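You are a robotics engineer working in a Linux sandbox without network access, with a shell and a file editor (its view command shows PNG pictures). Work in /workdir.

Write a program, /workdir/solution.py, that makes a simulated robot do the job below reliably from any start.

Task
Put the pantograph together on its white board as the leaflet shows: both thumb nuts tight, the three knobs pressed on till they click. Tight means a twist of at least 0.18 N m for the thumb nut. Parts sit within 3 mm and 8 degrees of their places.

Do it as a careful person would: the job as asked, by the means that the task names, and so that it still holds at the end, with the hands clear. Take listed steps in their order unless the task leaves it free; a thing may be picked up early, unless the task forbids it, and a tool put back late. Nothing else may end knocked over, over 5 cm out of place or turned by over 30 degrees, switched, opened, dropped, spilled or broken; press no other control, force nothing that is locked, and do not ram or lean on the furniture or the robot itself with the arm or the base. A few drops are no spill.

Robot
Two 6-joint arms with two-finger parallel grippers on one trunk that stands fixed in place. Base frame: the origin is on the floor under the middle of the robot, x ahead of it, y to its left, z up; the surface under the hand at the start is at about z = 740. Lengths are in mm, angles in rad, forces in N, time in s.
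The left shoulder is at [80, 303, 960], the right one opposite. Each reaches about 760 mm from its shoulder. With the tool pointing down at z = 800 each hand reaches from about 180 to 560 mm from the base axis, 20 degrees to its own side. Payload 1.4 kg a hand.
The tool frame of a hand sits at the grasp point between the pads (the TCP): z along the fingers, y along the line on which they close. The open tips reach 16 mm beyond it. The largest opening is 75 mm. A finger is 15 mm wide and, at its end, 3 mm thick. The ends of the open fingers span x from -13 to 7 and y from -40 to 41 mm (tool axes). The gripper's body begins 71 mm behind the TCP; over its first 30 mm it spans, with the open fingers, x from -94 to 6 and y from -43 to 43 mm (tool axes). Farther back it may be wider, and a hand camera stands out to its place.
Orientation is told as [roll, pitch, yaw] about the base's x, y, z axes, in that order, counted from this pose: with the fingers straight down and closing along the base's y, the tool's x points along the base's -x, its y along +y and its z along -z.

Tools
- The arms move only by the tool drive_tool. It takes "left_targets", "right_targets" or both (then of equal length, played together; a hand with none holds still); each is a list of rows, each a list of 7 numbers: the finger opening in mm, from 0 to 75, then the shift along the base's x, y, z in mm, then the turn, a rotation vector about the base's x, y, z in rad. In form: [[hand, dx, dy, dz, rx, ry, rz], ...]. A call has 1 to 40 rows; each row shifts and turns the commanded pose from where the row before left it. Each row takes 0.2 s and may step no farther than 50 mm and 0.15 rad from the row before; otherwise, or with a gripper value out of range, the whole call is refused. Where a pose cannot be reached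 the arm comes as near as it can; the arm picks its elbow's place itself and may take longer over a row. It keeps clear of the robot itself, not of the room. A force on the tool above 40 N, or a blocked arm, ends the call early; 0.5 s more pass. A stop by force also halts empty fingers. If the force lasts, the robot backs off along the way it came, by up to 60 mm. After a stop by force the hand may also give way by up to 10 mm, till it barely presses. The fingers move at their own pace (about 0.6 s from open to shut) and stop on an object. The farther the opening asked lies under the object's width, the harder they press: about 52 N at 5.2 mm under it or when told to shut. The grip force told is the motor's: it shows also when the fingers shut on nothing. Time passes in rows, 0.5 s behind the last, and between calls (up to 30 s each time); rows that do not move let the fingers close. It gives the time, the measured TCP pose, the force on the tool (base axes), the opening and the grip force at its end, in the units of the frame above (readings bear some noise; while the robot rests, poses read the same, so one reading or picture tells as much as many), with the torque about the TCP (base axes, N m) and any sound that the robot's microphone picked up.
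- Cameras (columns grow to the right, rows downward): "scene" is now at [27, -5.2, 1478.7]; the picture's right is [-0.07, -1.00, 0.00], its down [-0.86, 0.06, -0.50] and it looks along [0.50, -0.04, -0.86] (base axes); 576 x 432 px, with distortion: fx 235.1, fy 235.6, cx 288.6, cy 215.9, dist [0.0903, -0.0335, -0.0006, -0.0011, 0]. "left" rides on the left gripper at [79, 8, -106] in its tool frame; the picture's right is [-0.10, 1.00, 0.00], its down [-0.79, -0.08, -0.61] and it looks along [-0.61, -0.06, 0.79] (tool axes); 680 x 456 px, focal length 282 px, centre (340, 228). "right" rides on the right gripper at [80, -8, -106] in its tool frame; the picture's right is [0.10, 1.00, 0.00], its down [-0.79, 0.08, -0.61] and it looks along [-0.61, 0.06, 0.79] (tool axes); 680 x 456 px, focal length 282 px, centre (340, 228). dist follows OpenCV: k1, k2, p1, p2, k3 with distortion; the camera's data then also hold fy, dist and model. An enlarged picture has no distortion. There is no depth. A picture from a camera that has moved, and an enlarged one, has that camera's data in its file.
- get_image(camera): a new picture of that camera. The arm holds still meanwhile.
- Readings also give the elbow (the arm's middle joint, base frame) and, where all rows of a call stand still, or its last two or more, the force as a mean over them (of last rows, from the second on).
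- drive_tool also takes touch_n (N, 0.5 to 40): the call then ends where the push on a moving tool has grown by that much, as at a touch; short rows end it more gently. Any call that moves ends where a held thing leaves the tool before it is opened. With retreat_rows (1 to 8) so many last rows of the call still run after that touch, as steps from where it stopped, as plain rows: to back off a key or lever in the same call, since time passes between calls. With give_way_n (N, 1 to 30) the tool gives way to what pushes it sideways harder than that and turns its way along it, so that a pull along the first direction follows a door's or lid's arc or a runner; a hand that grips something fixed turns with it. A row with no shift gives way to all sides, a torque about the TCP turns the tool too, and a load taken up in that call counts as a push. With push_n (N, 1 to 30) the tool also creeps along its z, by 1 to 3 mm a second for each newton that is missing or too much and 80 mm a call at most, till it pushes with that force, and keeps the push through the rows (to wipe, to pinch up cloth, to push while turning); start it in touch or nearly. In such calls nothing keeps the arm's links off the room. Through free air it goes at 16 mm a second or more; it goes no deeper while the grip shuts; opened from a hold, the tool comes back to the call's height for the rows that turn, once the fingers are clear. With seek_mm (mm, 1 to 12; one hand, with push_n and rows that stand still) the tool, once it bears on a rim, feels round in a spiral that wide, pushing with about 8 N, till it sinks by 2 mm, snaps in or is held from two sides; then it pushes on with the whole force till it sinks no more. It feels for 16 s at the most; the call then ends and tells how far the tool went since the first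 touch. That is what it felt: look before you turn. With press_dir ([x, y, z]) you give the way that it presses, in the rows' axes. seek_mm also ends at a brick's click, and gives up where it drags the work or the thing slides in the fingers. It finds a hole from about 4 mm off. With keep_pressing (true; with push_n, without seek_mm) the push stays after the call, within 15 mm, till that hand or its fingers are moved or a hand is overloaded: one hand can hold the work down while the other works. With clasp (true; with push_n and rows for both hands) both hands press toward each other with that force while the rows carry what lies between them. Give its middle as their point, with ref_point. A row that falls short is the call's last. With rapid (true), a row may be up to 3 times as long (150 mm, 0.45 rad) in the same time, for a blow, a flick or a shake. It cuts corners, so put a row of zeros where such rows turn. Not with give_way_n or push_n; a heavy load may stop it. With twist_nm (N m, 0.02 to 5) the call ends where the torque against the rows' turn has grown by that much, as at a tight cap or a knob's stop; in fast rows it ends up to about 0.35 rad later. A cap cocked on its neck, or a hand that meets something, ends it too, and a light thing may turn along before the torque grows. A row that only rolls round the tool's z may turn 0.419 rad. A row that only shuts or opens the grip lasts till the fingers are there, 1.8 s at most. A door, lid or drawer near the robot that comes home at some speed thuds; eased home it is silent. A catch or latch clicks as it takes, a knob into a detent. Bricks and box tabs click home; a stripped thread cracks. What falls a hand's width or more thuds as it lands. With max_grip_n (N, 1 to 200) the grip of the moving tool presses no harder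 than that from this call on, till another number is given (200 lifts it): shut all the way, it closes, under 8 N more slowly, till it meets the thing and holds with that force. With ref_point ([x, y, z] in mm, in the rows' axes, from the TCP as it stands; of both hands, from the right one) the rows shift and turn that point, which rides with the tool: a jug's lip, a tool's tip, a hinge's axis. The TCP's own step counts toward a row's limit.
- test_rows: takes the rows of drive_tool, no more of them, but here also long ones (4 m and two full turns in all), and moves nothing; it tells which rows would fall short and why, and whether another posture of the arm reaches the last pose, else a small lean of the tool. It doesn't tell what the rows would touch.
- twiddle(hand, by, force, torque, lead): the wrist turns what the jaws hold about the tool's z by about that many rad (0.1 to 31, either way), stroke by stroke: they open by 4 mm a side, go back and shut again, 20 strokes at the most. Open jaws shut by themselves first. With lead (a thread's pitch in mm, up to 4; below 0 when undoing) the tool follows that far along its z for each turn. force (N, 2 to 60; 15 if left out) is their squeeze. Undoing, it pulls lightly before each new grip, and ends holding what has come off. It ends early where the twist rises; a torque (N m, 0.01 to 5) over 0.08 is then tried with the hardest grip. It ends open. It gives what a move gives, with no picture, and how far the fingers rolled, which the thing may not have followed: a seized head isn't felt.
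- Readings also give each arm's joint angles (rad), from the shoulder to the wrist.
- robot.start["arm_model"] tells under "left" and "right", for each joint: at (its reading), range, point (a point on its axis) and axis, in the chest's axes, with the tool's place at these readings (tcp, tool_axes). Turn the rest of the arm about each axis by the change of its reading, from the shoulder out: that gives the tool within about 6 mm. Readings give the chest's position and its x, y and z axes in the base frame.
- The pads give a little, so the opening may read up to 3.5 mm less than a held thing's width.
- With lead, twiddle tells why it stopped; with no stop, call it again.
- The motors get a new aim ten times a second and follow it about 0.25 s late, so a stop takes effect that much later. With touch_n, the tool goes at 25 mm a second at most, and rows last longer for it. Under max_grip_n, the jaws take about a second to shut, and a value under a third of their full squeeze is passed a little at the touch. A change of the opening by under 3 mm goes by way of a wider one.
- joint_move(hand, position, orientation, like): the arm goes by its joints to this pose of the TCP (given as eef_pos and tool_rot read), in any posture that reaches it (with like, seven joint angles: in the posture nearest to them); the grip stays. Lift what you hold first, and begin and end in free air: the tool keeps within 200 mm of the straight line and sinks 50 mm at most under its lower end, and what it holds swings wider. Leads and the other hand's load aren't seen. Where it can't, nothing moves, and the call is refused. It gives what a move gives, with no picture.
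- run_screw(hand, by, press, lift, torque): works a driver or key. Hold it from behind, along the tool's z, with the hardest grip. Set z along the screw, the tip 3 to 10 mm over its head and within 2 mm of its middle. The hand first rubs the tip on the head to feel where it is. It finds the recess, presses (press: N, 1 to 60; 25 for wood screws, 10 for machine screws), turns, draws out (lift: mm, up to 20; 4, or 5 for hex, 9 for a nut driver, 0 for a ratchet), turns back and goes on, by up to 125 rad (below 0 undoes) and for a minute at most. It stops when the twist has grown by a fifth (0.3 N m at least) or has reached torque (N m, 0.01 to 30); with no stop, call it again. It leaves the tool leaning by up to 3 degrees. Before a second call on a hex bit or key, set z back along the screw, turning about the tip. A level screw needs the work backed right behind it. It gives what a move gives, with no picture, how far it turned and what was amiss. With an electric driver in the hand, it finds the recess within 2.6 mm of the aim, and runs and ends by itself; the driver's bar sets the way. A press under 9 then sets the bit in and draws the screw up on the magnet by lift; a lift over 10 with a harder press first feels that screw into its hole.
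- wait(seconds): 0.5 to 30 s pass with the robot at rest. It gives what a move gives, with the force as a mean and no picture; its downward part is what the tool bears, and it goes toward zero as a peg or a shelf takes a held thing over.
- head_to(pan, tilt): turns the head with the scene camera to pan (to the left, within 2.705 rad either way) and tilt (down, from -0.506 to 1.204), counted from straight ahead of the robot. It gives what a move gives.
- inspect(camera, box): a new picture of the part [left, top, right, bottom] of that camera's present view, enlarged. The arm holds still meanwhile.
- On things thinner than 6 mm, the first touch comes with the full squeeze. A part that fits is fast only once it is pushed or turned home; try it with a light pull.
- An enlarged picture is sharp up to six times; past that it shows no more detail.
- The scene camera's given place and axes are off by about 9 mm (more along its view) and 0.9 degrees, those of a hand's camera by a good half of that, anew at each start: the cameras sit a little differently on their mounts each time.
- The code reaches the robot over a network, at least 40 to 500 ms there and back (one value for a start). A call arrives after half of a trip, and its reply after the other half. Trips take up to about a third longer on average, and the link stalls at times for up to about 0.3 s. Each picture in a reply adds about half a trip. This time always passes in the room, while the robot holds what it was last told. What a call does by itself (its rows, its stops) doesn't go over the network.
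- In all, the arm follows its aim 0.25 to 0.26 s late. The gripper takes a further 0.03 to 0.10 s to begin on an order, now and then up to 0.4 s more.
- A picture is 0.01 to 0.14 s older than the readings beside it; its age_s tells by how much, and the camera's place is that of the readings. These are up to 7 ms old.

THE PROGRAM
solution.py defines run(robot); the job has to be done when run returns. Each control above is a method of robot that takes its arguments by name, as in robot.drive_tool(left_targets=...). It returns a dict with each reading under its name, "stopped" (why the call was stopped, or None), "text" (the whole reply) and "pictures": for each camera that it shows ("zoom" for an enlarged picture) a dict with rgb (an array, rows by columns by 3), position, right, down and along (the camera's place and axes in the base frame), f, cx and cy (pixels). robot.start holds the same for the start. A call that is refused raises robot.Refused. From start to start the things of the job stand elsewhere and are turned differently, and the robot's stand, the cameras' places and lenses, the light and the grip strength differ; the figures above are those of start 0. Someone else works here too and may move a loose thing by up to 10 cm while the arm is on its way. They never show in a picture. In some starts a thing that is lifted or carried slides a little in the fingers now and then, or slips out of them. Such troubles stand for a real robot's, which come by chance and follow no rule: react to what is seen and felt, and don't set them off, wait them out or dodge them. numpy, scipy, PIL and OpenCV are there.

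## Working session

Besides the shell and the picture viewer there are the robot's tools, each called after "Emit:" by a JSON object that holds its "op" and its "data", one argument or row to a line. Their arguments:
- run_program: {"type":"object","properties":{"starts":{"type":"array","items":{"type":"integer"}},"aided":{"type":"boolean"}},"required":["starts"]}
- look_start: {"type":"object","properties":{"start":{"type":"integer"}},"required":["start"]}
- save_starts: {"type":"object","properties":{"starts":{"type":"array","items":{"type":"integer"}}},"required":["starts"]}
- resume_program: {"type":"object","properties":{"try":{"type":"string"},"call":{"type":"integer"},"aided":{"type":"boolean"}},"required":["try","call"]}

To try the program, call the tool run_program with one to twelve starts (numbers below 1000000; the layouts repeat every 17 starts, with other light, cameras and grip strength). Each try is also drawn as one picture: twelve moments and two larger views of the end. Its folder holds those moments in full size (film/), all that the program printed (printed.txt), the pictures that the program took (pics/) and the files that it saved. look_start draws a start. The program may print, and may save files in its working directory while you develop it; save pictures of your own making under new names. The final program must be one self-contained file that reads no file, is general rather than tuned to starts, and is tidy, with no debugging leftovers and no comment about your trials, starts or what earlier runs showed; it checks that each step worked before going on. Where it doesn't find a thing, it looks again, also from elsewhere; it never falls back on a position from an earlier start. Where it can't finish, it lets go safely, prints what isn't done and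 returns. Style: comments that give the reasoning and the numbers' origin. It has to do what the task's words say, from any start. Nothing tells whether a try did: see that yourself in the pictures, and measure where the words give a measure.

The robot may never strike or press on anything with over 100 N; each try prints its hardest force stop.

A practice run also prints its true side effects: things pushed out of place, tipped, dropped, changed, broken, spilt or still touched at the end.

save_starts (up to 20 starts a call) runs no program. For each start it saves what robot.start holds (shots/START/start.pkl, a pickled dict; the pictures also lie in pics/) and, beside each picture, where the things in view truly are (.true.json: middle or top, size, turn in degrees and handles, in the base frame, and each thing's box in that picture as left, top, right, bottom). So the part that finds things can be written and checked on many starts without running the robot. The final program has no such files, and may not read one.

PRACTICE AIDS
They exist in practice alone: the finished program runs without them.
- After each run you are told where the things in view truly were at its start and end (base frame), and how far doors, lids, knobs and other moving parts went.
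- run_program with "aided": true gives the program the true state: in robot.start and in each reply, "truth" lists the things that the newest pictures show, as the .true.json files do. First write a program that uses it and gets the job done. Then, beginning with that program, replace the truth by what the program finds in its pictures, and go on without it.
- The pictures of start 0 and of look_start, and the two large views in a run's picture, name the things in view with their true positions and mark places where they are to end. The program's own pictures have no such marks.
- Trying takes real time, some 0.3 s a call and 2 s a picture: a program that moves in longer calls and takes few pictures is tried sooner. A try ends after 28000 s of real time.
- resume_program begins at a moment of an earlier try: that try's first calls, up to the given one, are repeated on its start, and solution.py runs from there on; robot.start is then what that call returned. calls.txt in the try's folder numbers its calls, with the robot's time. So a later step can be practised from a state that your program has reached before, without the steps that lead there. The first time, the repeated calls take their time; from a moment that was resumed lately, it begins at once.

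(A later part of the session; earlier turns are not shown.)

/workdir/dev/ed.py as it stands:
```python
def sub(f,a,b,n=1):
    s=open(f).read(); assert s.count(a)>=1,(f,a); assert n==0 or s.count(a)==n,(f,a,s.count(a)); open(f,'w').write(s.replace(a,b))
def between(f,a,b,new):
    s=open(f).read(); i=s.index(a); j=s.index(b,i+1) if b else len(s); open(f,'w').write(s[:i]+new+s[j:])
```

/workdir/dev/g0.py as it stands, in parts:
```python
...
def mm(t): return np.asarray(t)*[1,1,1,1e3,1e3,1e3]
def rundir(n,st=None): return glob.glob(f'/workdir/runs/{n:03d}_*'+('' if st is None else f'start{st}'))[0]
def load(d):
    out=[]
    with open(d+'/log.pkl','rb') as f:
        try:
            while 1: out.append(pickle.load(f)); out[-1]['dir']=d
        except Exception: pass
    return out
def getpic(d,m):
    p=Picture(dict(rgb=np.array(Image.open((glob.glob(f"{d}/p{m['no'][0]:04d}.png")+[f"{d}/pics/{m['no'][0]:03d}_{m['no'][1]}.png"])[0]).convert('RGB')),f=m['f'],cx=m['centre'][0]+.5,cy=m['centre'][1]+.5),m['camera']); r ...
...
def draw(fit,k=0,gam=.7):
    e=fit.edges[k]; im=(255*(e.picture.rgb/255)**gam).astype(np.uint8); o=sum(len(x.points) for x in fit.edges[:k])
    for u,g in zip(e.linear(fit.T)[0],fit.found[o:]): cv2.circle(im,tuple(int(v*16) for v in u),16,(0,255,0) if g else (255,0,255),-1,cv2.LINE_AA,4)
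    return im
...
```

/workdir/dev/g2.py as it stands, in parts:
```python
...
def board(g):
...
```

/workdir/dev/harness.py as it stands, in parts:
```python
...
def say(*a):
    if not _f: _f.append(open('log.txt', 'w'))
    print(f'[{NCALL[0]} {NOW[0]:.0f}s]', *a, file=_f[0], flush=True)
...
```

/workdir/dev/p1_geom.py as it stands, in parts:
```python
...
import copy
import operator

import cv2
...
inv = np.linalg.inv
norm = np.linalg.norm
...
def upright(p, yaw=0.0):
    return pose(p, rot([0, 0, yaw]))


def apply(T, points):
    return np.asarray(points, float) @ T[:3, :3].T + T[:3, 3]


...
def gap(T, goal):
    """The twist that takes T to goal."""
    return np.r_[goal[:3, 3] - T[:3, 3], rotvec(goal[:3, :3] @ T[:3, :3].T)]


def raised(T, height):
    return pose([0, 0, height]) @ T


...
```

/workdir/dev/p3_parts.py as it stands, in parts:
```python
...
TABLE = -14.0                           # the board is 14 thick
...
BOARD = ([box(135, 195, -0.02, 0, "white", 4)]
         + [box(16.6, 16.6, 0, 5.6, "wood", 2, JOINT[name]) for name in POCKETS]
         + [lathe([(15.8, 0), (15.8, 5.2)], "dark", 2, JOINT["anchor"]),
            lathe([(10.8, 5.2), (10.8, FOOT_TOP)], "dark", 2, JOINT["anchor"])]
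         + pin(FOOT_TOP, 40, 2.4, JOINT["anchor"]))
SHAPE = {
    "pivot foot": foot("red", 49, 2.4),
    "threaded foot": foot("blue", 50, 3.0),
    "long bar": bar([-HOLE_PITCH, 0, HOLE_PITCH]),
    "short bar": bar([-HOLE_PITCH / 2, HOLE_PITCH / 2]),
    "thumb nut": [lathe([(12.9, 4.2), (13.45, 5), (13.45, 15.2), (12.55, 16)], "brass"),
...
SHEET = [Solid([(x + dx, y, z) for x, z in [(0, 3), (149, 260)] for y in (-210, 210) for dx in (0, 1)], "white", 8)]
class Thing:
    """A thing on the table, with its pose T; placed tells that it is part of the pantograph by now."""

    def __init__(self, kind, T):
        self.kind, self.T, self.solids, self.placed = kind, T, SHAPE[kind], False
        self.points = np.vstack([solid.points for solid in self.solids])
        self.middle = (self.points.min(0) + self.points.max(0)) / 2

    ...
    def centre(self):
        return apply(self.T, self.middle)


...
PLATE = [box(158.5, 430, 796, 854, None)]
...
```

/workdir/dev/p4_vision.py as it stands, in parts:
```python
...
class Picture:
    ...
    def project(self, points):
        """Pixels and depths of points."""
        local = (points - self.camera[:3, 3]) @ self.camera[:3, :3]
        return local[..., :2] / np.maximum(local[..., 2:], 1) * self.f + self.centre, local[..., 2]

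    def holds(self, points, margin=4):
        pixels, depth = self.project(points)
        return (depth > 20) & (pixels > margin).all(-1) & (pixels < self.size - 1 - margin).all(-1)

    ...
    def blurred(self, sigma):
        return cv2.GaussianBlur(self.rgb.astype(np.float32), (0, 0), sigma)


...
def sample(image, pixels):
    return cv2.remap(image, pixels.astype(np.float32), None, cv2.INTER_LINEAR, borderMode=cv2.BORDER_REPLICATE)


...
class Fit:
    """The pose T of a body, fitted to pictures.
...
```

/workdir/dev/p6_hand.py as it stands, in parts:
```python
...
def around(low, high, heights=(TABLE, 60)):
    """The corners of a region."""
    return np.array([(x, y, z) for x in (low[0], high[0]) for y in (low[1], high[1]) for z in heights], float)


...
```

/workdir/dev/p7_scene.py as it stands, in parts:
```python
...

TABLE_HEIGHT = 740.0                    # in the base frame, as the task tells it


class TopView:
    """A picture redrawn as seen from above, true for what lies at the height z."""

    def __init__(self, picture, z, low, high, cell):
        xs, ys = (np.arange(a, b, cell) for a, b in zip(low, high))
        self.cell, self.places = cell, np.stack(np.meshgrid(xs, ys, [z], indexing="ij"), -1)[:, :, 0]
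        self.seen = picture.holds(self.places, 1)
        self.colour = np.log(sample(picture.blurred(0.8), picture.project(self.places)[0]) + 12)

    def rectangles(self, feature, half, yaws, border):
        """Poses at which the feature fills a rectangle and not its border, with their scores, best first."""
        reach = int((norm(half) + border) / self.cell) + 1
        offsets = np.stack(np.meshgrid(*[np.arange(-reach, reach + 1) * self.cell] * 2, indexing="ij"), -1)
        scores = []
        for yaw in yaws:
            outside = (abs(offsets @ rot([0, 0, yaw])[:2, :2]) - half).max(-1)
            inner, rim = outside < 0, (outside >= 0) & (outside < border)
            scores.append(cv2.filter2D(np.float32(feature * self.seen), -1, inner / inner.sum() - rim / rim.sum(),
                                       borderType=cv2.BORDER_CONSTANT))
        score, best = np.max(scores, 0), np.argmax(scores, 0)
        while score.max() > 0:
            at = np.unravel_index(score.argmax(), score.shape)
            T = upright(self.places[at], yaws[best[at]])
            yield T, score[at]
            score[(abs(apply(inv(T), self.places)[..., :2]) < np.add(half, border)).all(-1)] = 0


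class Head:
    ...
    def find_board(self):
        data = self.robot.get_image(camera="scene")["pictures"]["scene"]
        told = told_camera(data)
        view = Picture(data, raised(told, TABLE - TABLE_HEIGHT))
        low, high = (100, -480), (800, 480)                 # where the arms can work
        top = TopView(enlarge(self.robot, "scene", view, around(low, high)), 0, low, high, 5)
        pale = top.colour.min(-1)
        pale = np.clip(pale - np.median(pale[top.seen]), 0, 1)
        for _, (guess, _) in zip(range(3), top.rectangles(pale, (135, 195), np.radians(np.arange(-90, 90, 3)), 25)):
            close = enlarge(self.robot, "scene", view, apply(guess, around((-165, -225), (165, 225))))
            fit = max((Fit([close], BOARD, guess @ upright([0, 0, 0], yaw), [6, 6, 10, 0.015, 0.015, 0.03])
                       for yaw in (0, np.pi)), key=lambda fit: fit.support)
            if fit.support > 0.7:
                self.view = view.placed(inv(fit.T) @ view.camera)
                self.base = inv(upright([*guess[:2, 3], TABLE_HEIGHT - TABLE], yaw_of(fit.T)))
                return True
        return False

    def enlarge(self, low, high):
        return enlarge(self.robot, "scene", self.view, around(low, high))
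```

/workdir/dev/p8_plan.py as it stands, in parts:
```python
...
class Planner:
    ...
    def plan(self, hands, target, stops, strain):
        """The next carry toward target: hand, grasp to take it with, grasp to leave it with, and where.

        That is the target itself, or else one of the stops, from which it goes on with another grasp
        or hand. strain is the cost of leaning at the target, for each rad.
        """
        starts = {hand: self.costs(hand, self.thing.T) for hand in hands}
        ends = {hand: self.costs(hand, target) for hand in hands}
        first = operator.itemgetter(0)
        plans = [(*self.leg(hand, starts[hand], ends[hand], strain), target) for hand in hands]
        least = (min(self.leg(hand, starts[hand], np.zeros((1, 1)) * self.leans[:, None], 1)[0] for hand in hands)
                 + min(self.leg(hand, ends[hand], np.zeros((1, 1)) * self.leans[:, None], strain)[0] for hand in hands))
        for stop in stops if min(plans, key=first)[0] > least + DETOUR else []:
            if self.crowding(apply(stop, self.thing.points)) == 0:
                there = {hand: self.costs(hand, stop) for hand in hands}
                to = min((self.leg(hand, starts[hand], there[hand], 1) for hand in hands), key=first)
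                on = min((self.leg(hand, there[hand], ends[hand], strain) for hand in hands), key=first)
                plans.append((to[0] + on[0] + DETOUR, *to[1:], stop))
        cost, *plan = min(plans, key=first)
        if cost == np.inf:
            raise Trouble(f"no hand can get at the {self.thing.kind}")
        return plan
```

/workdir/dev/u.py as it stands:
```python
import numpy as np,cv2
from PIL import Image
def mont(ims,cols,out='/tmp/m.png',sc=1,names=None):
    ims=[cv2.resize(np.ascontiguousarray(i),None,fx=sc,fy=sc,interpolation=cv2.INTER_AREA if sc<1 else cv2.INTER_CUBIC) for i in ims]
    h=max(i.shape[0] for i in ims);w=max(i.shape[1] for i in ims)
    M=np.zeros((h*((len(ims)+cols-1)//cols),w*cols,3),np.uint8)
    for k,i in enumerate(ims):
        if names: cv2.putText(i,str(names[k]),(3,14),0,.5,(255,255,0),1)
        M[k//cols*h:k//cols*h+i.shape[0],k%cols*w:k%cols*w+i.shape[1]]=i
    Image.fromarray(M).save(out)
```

```bash
cd /workdir/dev; cat > a.py <<'E'
from ed import *
between('p7_scene.py','class TopView','    def rectangles','''# The materials' log(R / G) and log(B / G), less those of the white board.
TINTS = {"table": (-0.24, -0.09), "blue": (-0.46, 0.48), "red": (0.92, -0.07), "wood": (0.3, -0.39),
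         "brass": (0.24, -0.82), "grey": (0, 0.06)}
# How many there are of each kind, its tint, and half its size from above. What could pass for a
# piece of another thing comes after that thing.
KIT = {"long bar": (2, "wood", (136, 11)), "short bar": (2, "wood", (75, 11)), "holder block": (1, "wood", (24, 24)),
       "pivot foot": (2, "red", (13, 13)), "threaded foot": (2, "blue", (13, 13)), "pivot knob": (2, "red", (11, 11)),
       "thumb nut": (2, "brass", (13, 13)), "anchor knob": (1, "grey", (14, 14)), "ring weight": (1, "grey", (13, 13)),
       "lead holder": (1, "grey", (30, 7))}


class TopView:
    """Pictures redrawn as one seen from above, true for what lies at the height z."""

    def __init__(self, pictures, z, low, high, cell):
        xs, ys = (np.arange(a, b, cell) for a, b in zip(low, high))
        self.cell, self.places = cell, np.stack(np.meshgrid(xs, ys, [z], indexing="ij"), -1)[:, :, 0]
        self.eye = pictures[0].camera[:3, 3]
        self.seen, self.colour = np.zeros(self.places.shape[:2], bool), np.zeros(self.places.shape, np.float32)
        for picture in pictures:
            held = picture.holds(self.places, 1)
            self.colour[held] = np.log(sample(picture.blurred(0.8), picture.project(self.places)[0]) + 12)[held]
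            self.seen |= held

    def at_height(self, points, z):
        """Where the lines of sight through the points reach the height z."""
        return self.eye + (points - self.eye) * (z - self.eye[2]) / (points[..., 2:] - self.eye[2])

    def within(self, points):
        """The cells within the convex outline of the points."""
        cells = (self.at_height(points, self.places[0, 0, 2]) - self.places[0, 0]) / self.cell
        outline = cv2.convexHull(np.int32(cells[:, 1::-1].round()))
        return cv2.fillConvexPoly(np.zeros(self.seen.shape, np.uint8), outline, 1) > 0

''')
sub('p7_scene.py','''TABLE_HEIGHT = 740.0                    # in the base frame, as the task tells it


''','''TABLE_HEIGHT = 740.0                    # in the base frame, as the task tells it
''')
sub('p7_scene.py','TopView(enlarge(self.robot, "scene", view, around(low, high)), 0,','TopView([enlarge(self.robot, "scene", view, around(low, high))], 0,')
sub('p7_scene.py','''            score[(abs(apply(inv(T), self.places)[..., :2]) < np.add(half, border)).all(-1)] = 0''','''            score[self.within(apply(T, around(-np.add(half, border), np.add(half, border), [0])))] = 0''')
sub('p7_scene.py','''their scores, best first."""''','''best first."""''')
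sub('p7_scene.py','border, with best','border, best')
sub('p7_scene.py','''        while score.max() > 0:''','''        while score.max() > least:''')
sub('p7_scene.py','yaws, border):','yaws, border, least):')
sub('p7_scene.py','yield T, score[at]','yield T')
sub('p7_scene.py','for _, (guess, _) in zip(range(3), top.rectangles(pale, (135, 195), np.radians(np.arange(-90, 90, 3)), 25)):','for guess in islice(top.rectangles(pale, (135, 195), YAWS, 25, 0), 3):')
sub('p7_scene.py','# The materials','YAWS = np.radians(np.arange(-90, 90, 3))\n# The materials')
sub('p1_geom.py','import operator\n','from itertools import islice\nfrom operator import itemgetter\n')
sub('p8_plan.py','operator.itemgetter','itemgetter'); sub('p9_job.py','operator.itemgetter','itemgetter')
between('p7_scene.py','    def enlarge(self',None,'''    def enlarge(self, low, high, heights=(TABLE, 60)):
        return enlarge(self.robot, "scene", self.view, around(low, high, heights))

    def find_leaflet(self):
        """The leaflet stands behind the board, where a hand could brush it."""
        picture = self.enlarge((135, -260), (400, 260), (TABLE, 270))
        fits = [Fit([picture], SHEET, upright([x, 0, TABLE], yaw), [15, 20, 0, 0, 0, 0.08])
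                for x in (195, 235) for yaw in (-0.15, 0, 0.15)]
        return Thing("leaflet", max(fits, key=lambda fit: fit.support).T, placed=True)

    def survey(self, things):
        """Find all loose things anew, in pictures that cover what the hands reach round the board."""
        things[:] = [thing for thing in things if thing.placed]
        Survey([self.enlarge((x, y), (x + 310, y + 400)) for x in (-240, 30) for y in (-560, -200, 160)], things, self.base)


class Survey:
    """Adds to things what the pictures show: patches of the right tint to which the right shape fits."""

    def __init__(self, pictures, things, base):
        self.pictures, self.things, self.fixed = pictures, things, [(PLATE, base), (BOARD, np.eye(4))]
        top = self.top = TopView(pictures, 0, (-240, -560), (340, 560), 2)
        colour = top.colour - np.percentile(top.colour[top.within(BOARD[0].points)], 65, axis=0)
        tint = colour[..., ::2] - colour[..., 1:2]
        nearest = norm(tint[:, :, None] - np.array(list(TINTS.values())), axis=-1).argmin(-1)
        masks = {name: nearest == i for i, name in enumerate(TINTS)}
        masks["grey"] &= colour[..., 1] < -0.45             # darker than the board in a shadow
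        self.open = top.within(top.places[cv2.blur(np.float32(masks["table"]), (7, 7)) > 0.55])
        for solids, T in [(BOARD[1:], np.eye(4))] + [(thing.solids, thing.T) for thing in things]:
            self.strike_out(solids, T)
        for kind, (count, tint, half) in KIT.items():
            missing = count - sum(thing.kind == kind for thing in things)
            if missing:
                spots = top.rectangles(masks[tint] & self.open, half, YAWS if half[0] > half[1] else [0], 8, 0.25)
                self.take(kind, missing, [self.best_fit(kind, spot) for spot in islice(spots, missing + 5)])

    def strike_out(self, solids, T):
        for solid in solids:
            self.open &= ~self.top.within(apply(T, solid.points))

    def fit(self, kind, guess, spread):
        pictures = sorted(self.pictures, key=lambda p: abs(p.project(guess[:3, 3])[0] / p.size - 0.5).max())
        others = self.fixed + [(thing.solids, thing.T) for thing in self.things]
        return Fit(pictures[:4 if "bar" in kind else 1], SHAPE[kind], guess, spread, others)

    def best_fit(self, kind, spot):
        if "bar" in kind:           # on their rails or on the table
            return self.fit(kind, raised(spot, -5), [6, 4, 6, 0.005, 0.005, 0.02])
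        fits = []
        for ground in (TABLE, 0):
            p = self.top.at_height(spot[:3, 3], ground + SHAPE[kind][0].centre[2])
            if (abs(p[:2]) < (135, 195)).all() == (ground == 0) or not fits and ground == 0:
                square = "foot" in kind or "block" in kind
                fits += [self.fit(kind, upright([*p[:2], ground], yaw), [4, 4, 0.5, 0, 0, 0.25 * square])
                         for yaw in ([-0.52, 0, 0.52] if square else [0])]
        return max(fits, key=lambda fit: fit.support)

    def take(self, kind, missing, fits):
        taken = []
        for fit in sorted(fits, key=lambda fit: -fit.support):
            say('   cand',kind,round(fit.support,2),fit.count,fit.T[:3,3])
            if fit.support > 0.6 and len(taken) < missing and all(norm(gap(T, fit.T)[:3]) > 15 for T in taken):
                taken.append(fit.T)
                self.things.append(Thing(kind, fit.T))
                self.strike_out(SHAPE[kind], fit.T)
                if kind == "holder block" and not any(thing.kind == "lead holder" for thing in self.things):
                    self.take("lead holder", 1, [self.fit("lead holder", raised(fit.T, 6), [0.7, 0.7, 0.5, 0.01, 0.01, 0])])


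''')
sub('p3_parts.py','''    def __init__(self, kind, T):
        self.kind, self.T, self.solids, self.placed = kind, T, SHAPE[kind], False''','''    def __init__(self, kind, T, placed=False):
        self.kind, self.T, self.solids, self.placed = kind, T, SHAPE[kind], placed''')
E
python3 a.py; cat > a.py <<'E'
import g0,time
from g0 import *
for s in (0,1,12,14):
    C=[]; g0.say=lambda *a:C.append(a)
    d=rundir(11,s); L=load(d); e=[e for e in L if e['what']=='tiles'][0]; P=[getpic(d,m) for m in e['pics'][:12]]
    st=pickle.load(open(d+'/state0.pkl','rb')); things=[Thing('leaflet',st['things'][0][1],True)]
    t0=time.time(); Survey(P,things,e['base']); print('start',s,len(things),time.time()-t0)
    for k in KIT:
        tr=[np.r_[t['centre'][:2],t['foot_top_z'][0]]-e['bc'] for t in L[0]['start']['truth'] if t['name']==k]
        print('  ',k,[float(c[2]) for c in C if c[1]==k],*[min((t.T[:3,3]-x for x in tr),key=norm) for t in things if t.kind==k and tr])
E
python3 a.py
```

```text
start 0 17 4.244084119796753
   long bar [0.83, 0.81, 0.64, 0.48, 0.48, 0.43, 0.39] [ 2.3  2.7 -4. ] [ 16.4   8.7 -24.1]
   short bar [0.97, 0.74, 0.37, 0.34, 0.25, 0.21, 0.15] [ 2.4  2.  -3.9] [ 5.5  3.5 -7.3]
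   holder block [0.89, 0.88]
   pivot foot [0.97, 0.94, 0.25, 0.22] [ 0.1 -1.9 -0.1] [ 0.5 -1.1 -0.1]
   threaded foot [0.79, 0.75] [ 0.6 -0.8 -0.1] [ 0.6 -0.6 -0.1]
   pivot knob [0.98, 0.97] [-0.1 -0.4 -0.3] [ 0.2 -1.1 -0.3]
   thumb nut [0.86, 0.81] [ 1.9 -1.2 -0.1] [ 0.5 -1.5 -0.1]
   anchor knob [0.88, 0.4, 0.31, 0.25, 0.24, 0.21] [ 0.7 -1.1 -0.3]
   ring weight [0.97, 0.38, 0.33, 0.27, 0.26, 0.26] [ 0.5 -0.3 -0.1]
   lead holder [0.87] [ 1.  -1.3 -0.3]
start 1 17 4.0268213748931885
   long bar [1.0, 0.97, 0.7, 0.65, 0.52, 0.5, 0.46] [ 0.8  1.4 -0.4] [ 1.3  1.  -1.7]
   short bar [0.99, 0.97, 0.47, 0.43, 0.42, 0.35, 0.27] [ 2.3  3.3 -3.4] [ 1.9  2.9 -3.3]
   holder block [0.91, 0.91]
   pivot foot [0.94, 0.92, 0.23, 0.21] [ 0.7 -0.5 -0.1] [ 0.2 -0.9 -0.1]
   threaded foot [0.9, 0.78] [ 0.4 -0.8 -0.1] [ 0.8 -0.2 -0. ]
   pivot knob [0.95, 0.85] [ 0.4 -0.7 -0.2] [ 0.9 -0.5 -0.2]
   thumb nut [0.85, 0.85] [ 0.9 -0.5 -0. ] [ 0.4 -1.3 -0. ]
   anchor knob [0.89, 0.35, 0.3, 0.24, 0.2, 0.18] [ 0.3 -0.6 -0.3]
   ring weight [0.96, 0.36, 0.34, 0.33, 0.31, 0.28] [ 0.4 -0.7 -0.1]
   lead holder [0.82] [ 0.7 -1.5  0.1]
start 12 17 4.4812586307525635
   long bar [1.0, 0.99, 0.85, 0.69, 0.64, 0.41, 0.37] [ 1.2  1.1 -1.4] [ 0.9  1.7 -1.2]
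   short bar [0.96, 0.95, 0.38, 0.33, 0.29, 0.12, 0.11] [ 1.3  2.7 -3. ] [ 1.9  2.4 -2.6]
   holder block [0.91]
   pivot foot [0.93, 0.88, 0.35, 0.21] [ 0.4 -0.9 -0.1] [ 1.1 -1.  -0.1]
   threaded foot [0.84, 0.81] [ 0.4 -1.2 -0. ] [ 0.8 -1.1 -0.1]
   pivot knob [0.89, 0.87] [-0.1 -0.8 -0.2] [-0.2 -1.2 -0.2]
   thumb nut [0.8, 0.76] [ 0.6 -1.2  0. ] [ 0.3 -1.2  0.1]
   anchor knob [0.96, 0.39, 0.36, 0.21, 0.2, 0.17] [ 0.4 -1.6 -0.2]
   ring weight [0.94, 0.42, 0.4, 0.35, 0.24, 0.19] [ 0.8 -1.2 -0.1]
   lead holder [0.84] [ 1.2 -1.2 -0.2]
start 14 17 3.9646952152252197
   long bar [0.98, 0.69, 0.55, 0.53, 0.46, 0.39, 0.34] [ 1.4  2.4 -3.3] [ 2.9  2.6 -6.3]
   short bar [0.99, 0.9, 0.4, 0.34, 0.32, 0.3, 0.18] [ 2.   2.9 -3.6] [ 2.7  2.7 -4.9]
   holder block [0.9]
   pivot foot [0.78, 0.76, 0.2, 0.19] [-0.2 -0.7 -0.1] [-0.2 -0.7 -0. ]
   threaded foot [0.89, 0.89] [ 0.7 -1.3 -0.1] [-0.2 -1.4 -0. ]
   pivot knob [0.95, 0.89] [ 0.9 -0.5 -0.2] [ 0.1 -1.1 -0.2]
   thumb nut [0.81, 0.71] [ 0.7 -1.2 -0. ] [-0.2 -1.   0.1]
   anchor knob [0.97, 0.37, 0.27, 0.26, 0.22, 0.21] [ 0.4 -1.1 -0.3]
   ring weight [0.96, 0.32, 0.3, 0.3, 0.28, 0.23] [ 1.6 -0.9 -0.1]
   lead holder [0.85] [ 0.4 -1.2  0. ]
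```

```bash
cd /workdir/dev; cat > a.py <<'E'
import g0,time
from g0 import *
ims=[]
for s in (0,14):
    d=rundir(11,s); L=load(d); e=[e for e in L if e['what']=='tiles'][0]; P=[getpic(d,m) for m in e['pics'][:12]]
    for t in [t for t in L[0]['start']['truth'] if t['name']=='long bar'][1:]:
        T=upright(np.r_[t['centre'][:2],t['foot_top_z'][0]]-e['bc'],np.radians(t['yaw']))
        F=Fit([P[7]],SHAPE['long bar'],T,[2,2,.3,.002,.002,.01]); print(F.support,mm(gap(T,F.T))); ims.append(draw(F,gam=1))
mont(ims,2,'/tmp/m1.png',1.3)
E
python3 a.py
```

```text
0.8753056234718827 [-0.1  0.9 -0.1 -0.3  1.7 -3.5]
0.9845758354755784 [ 0.   0.9 -0.1 -0.3  1.4 -7.3]
```

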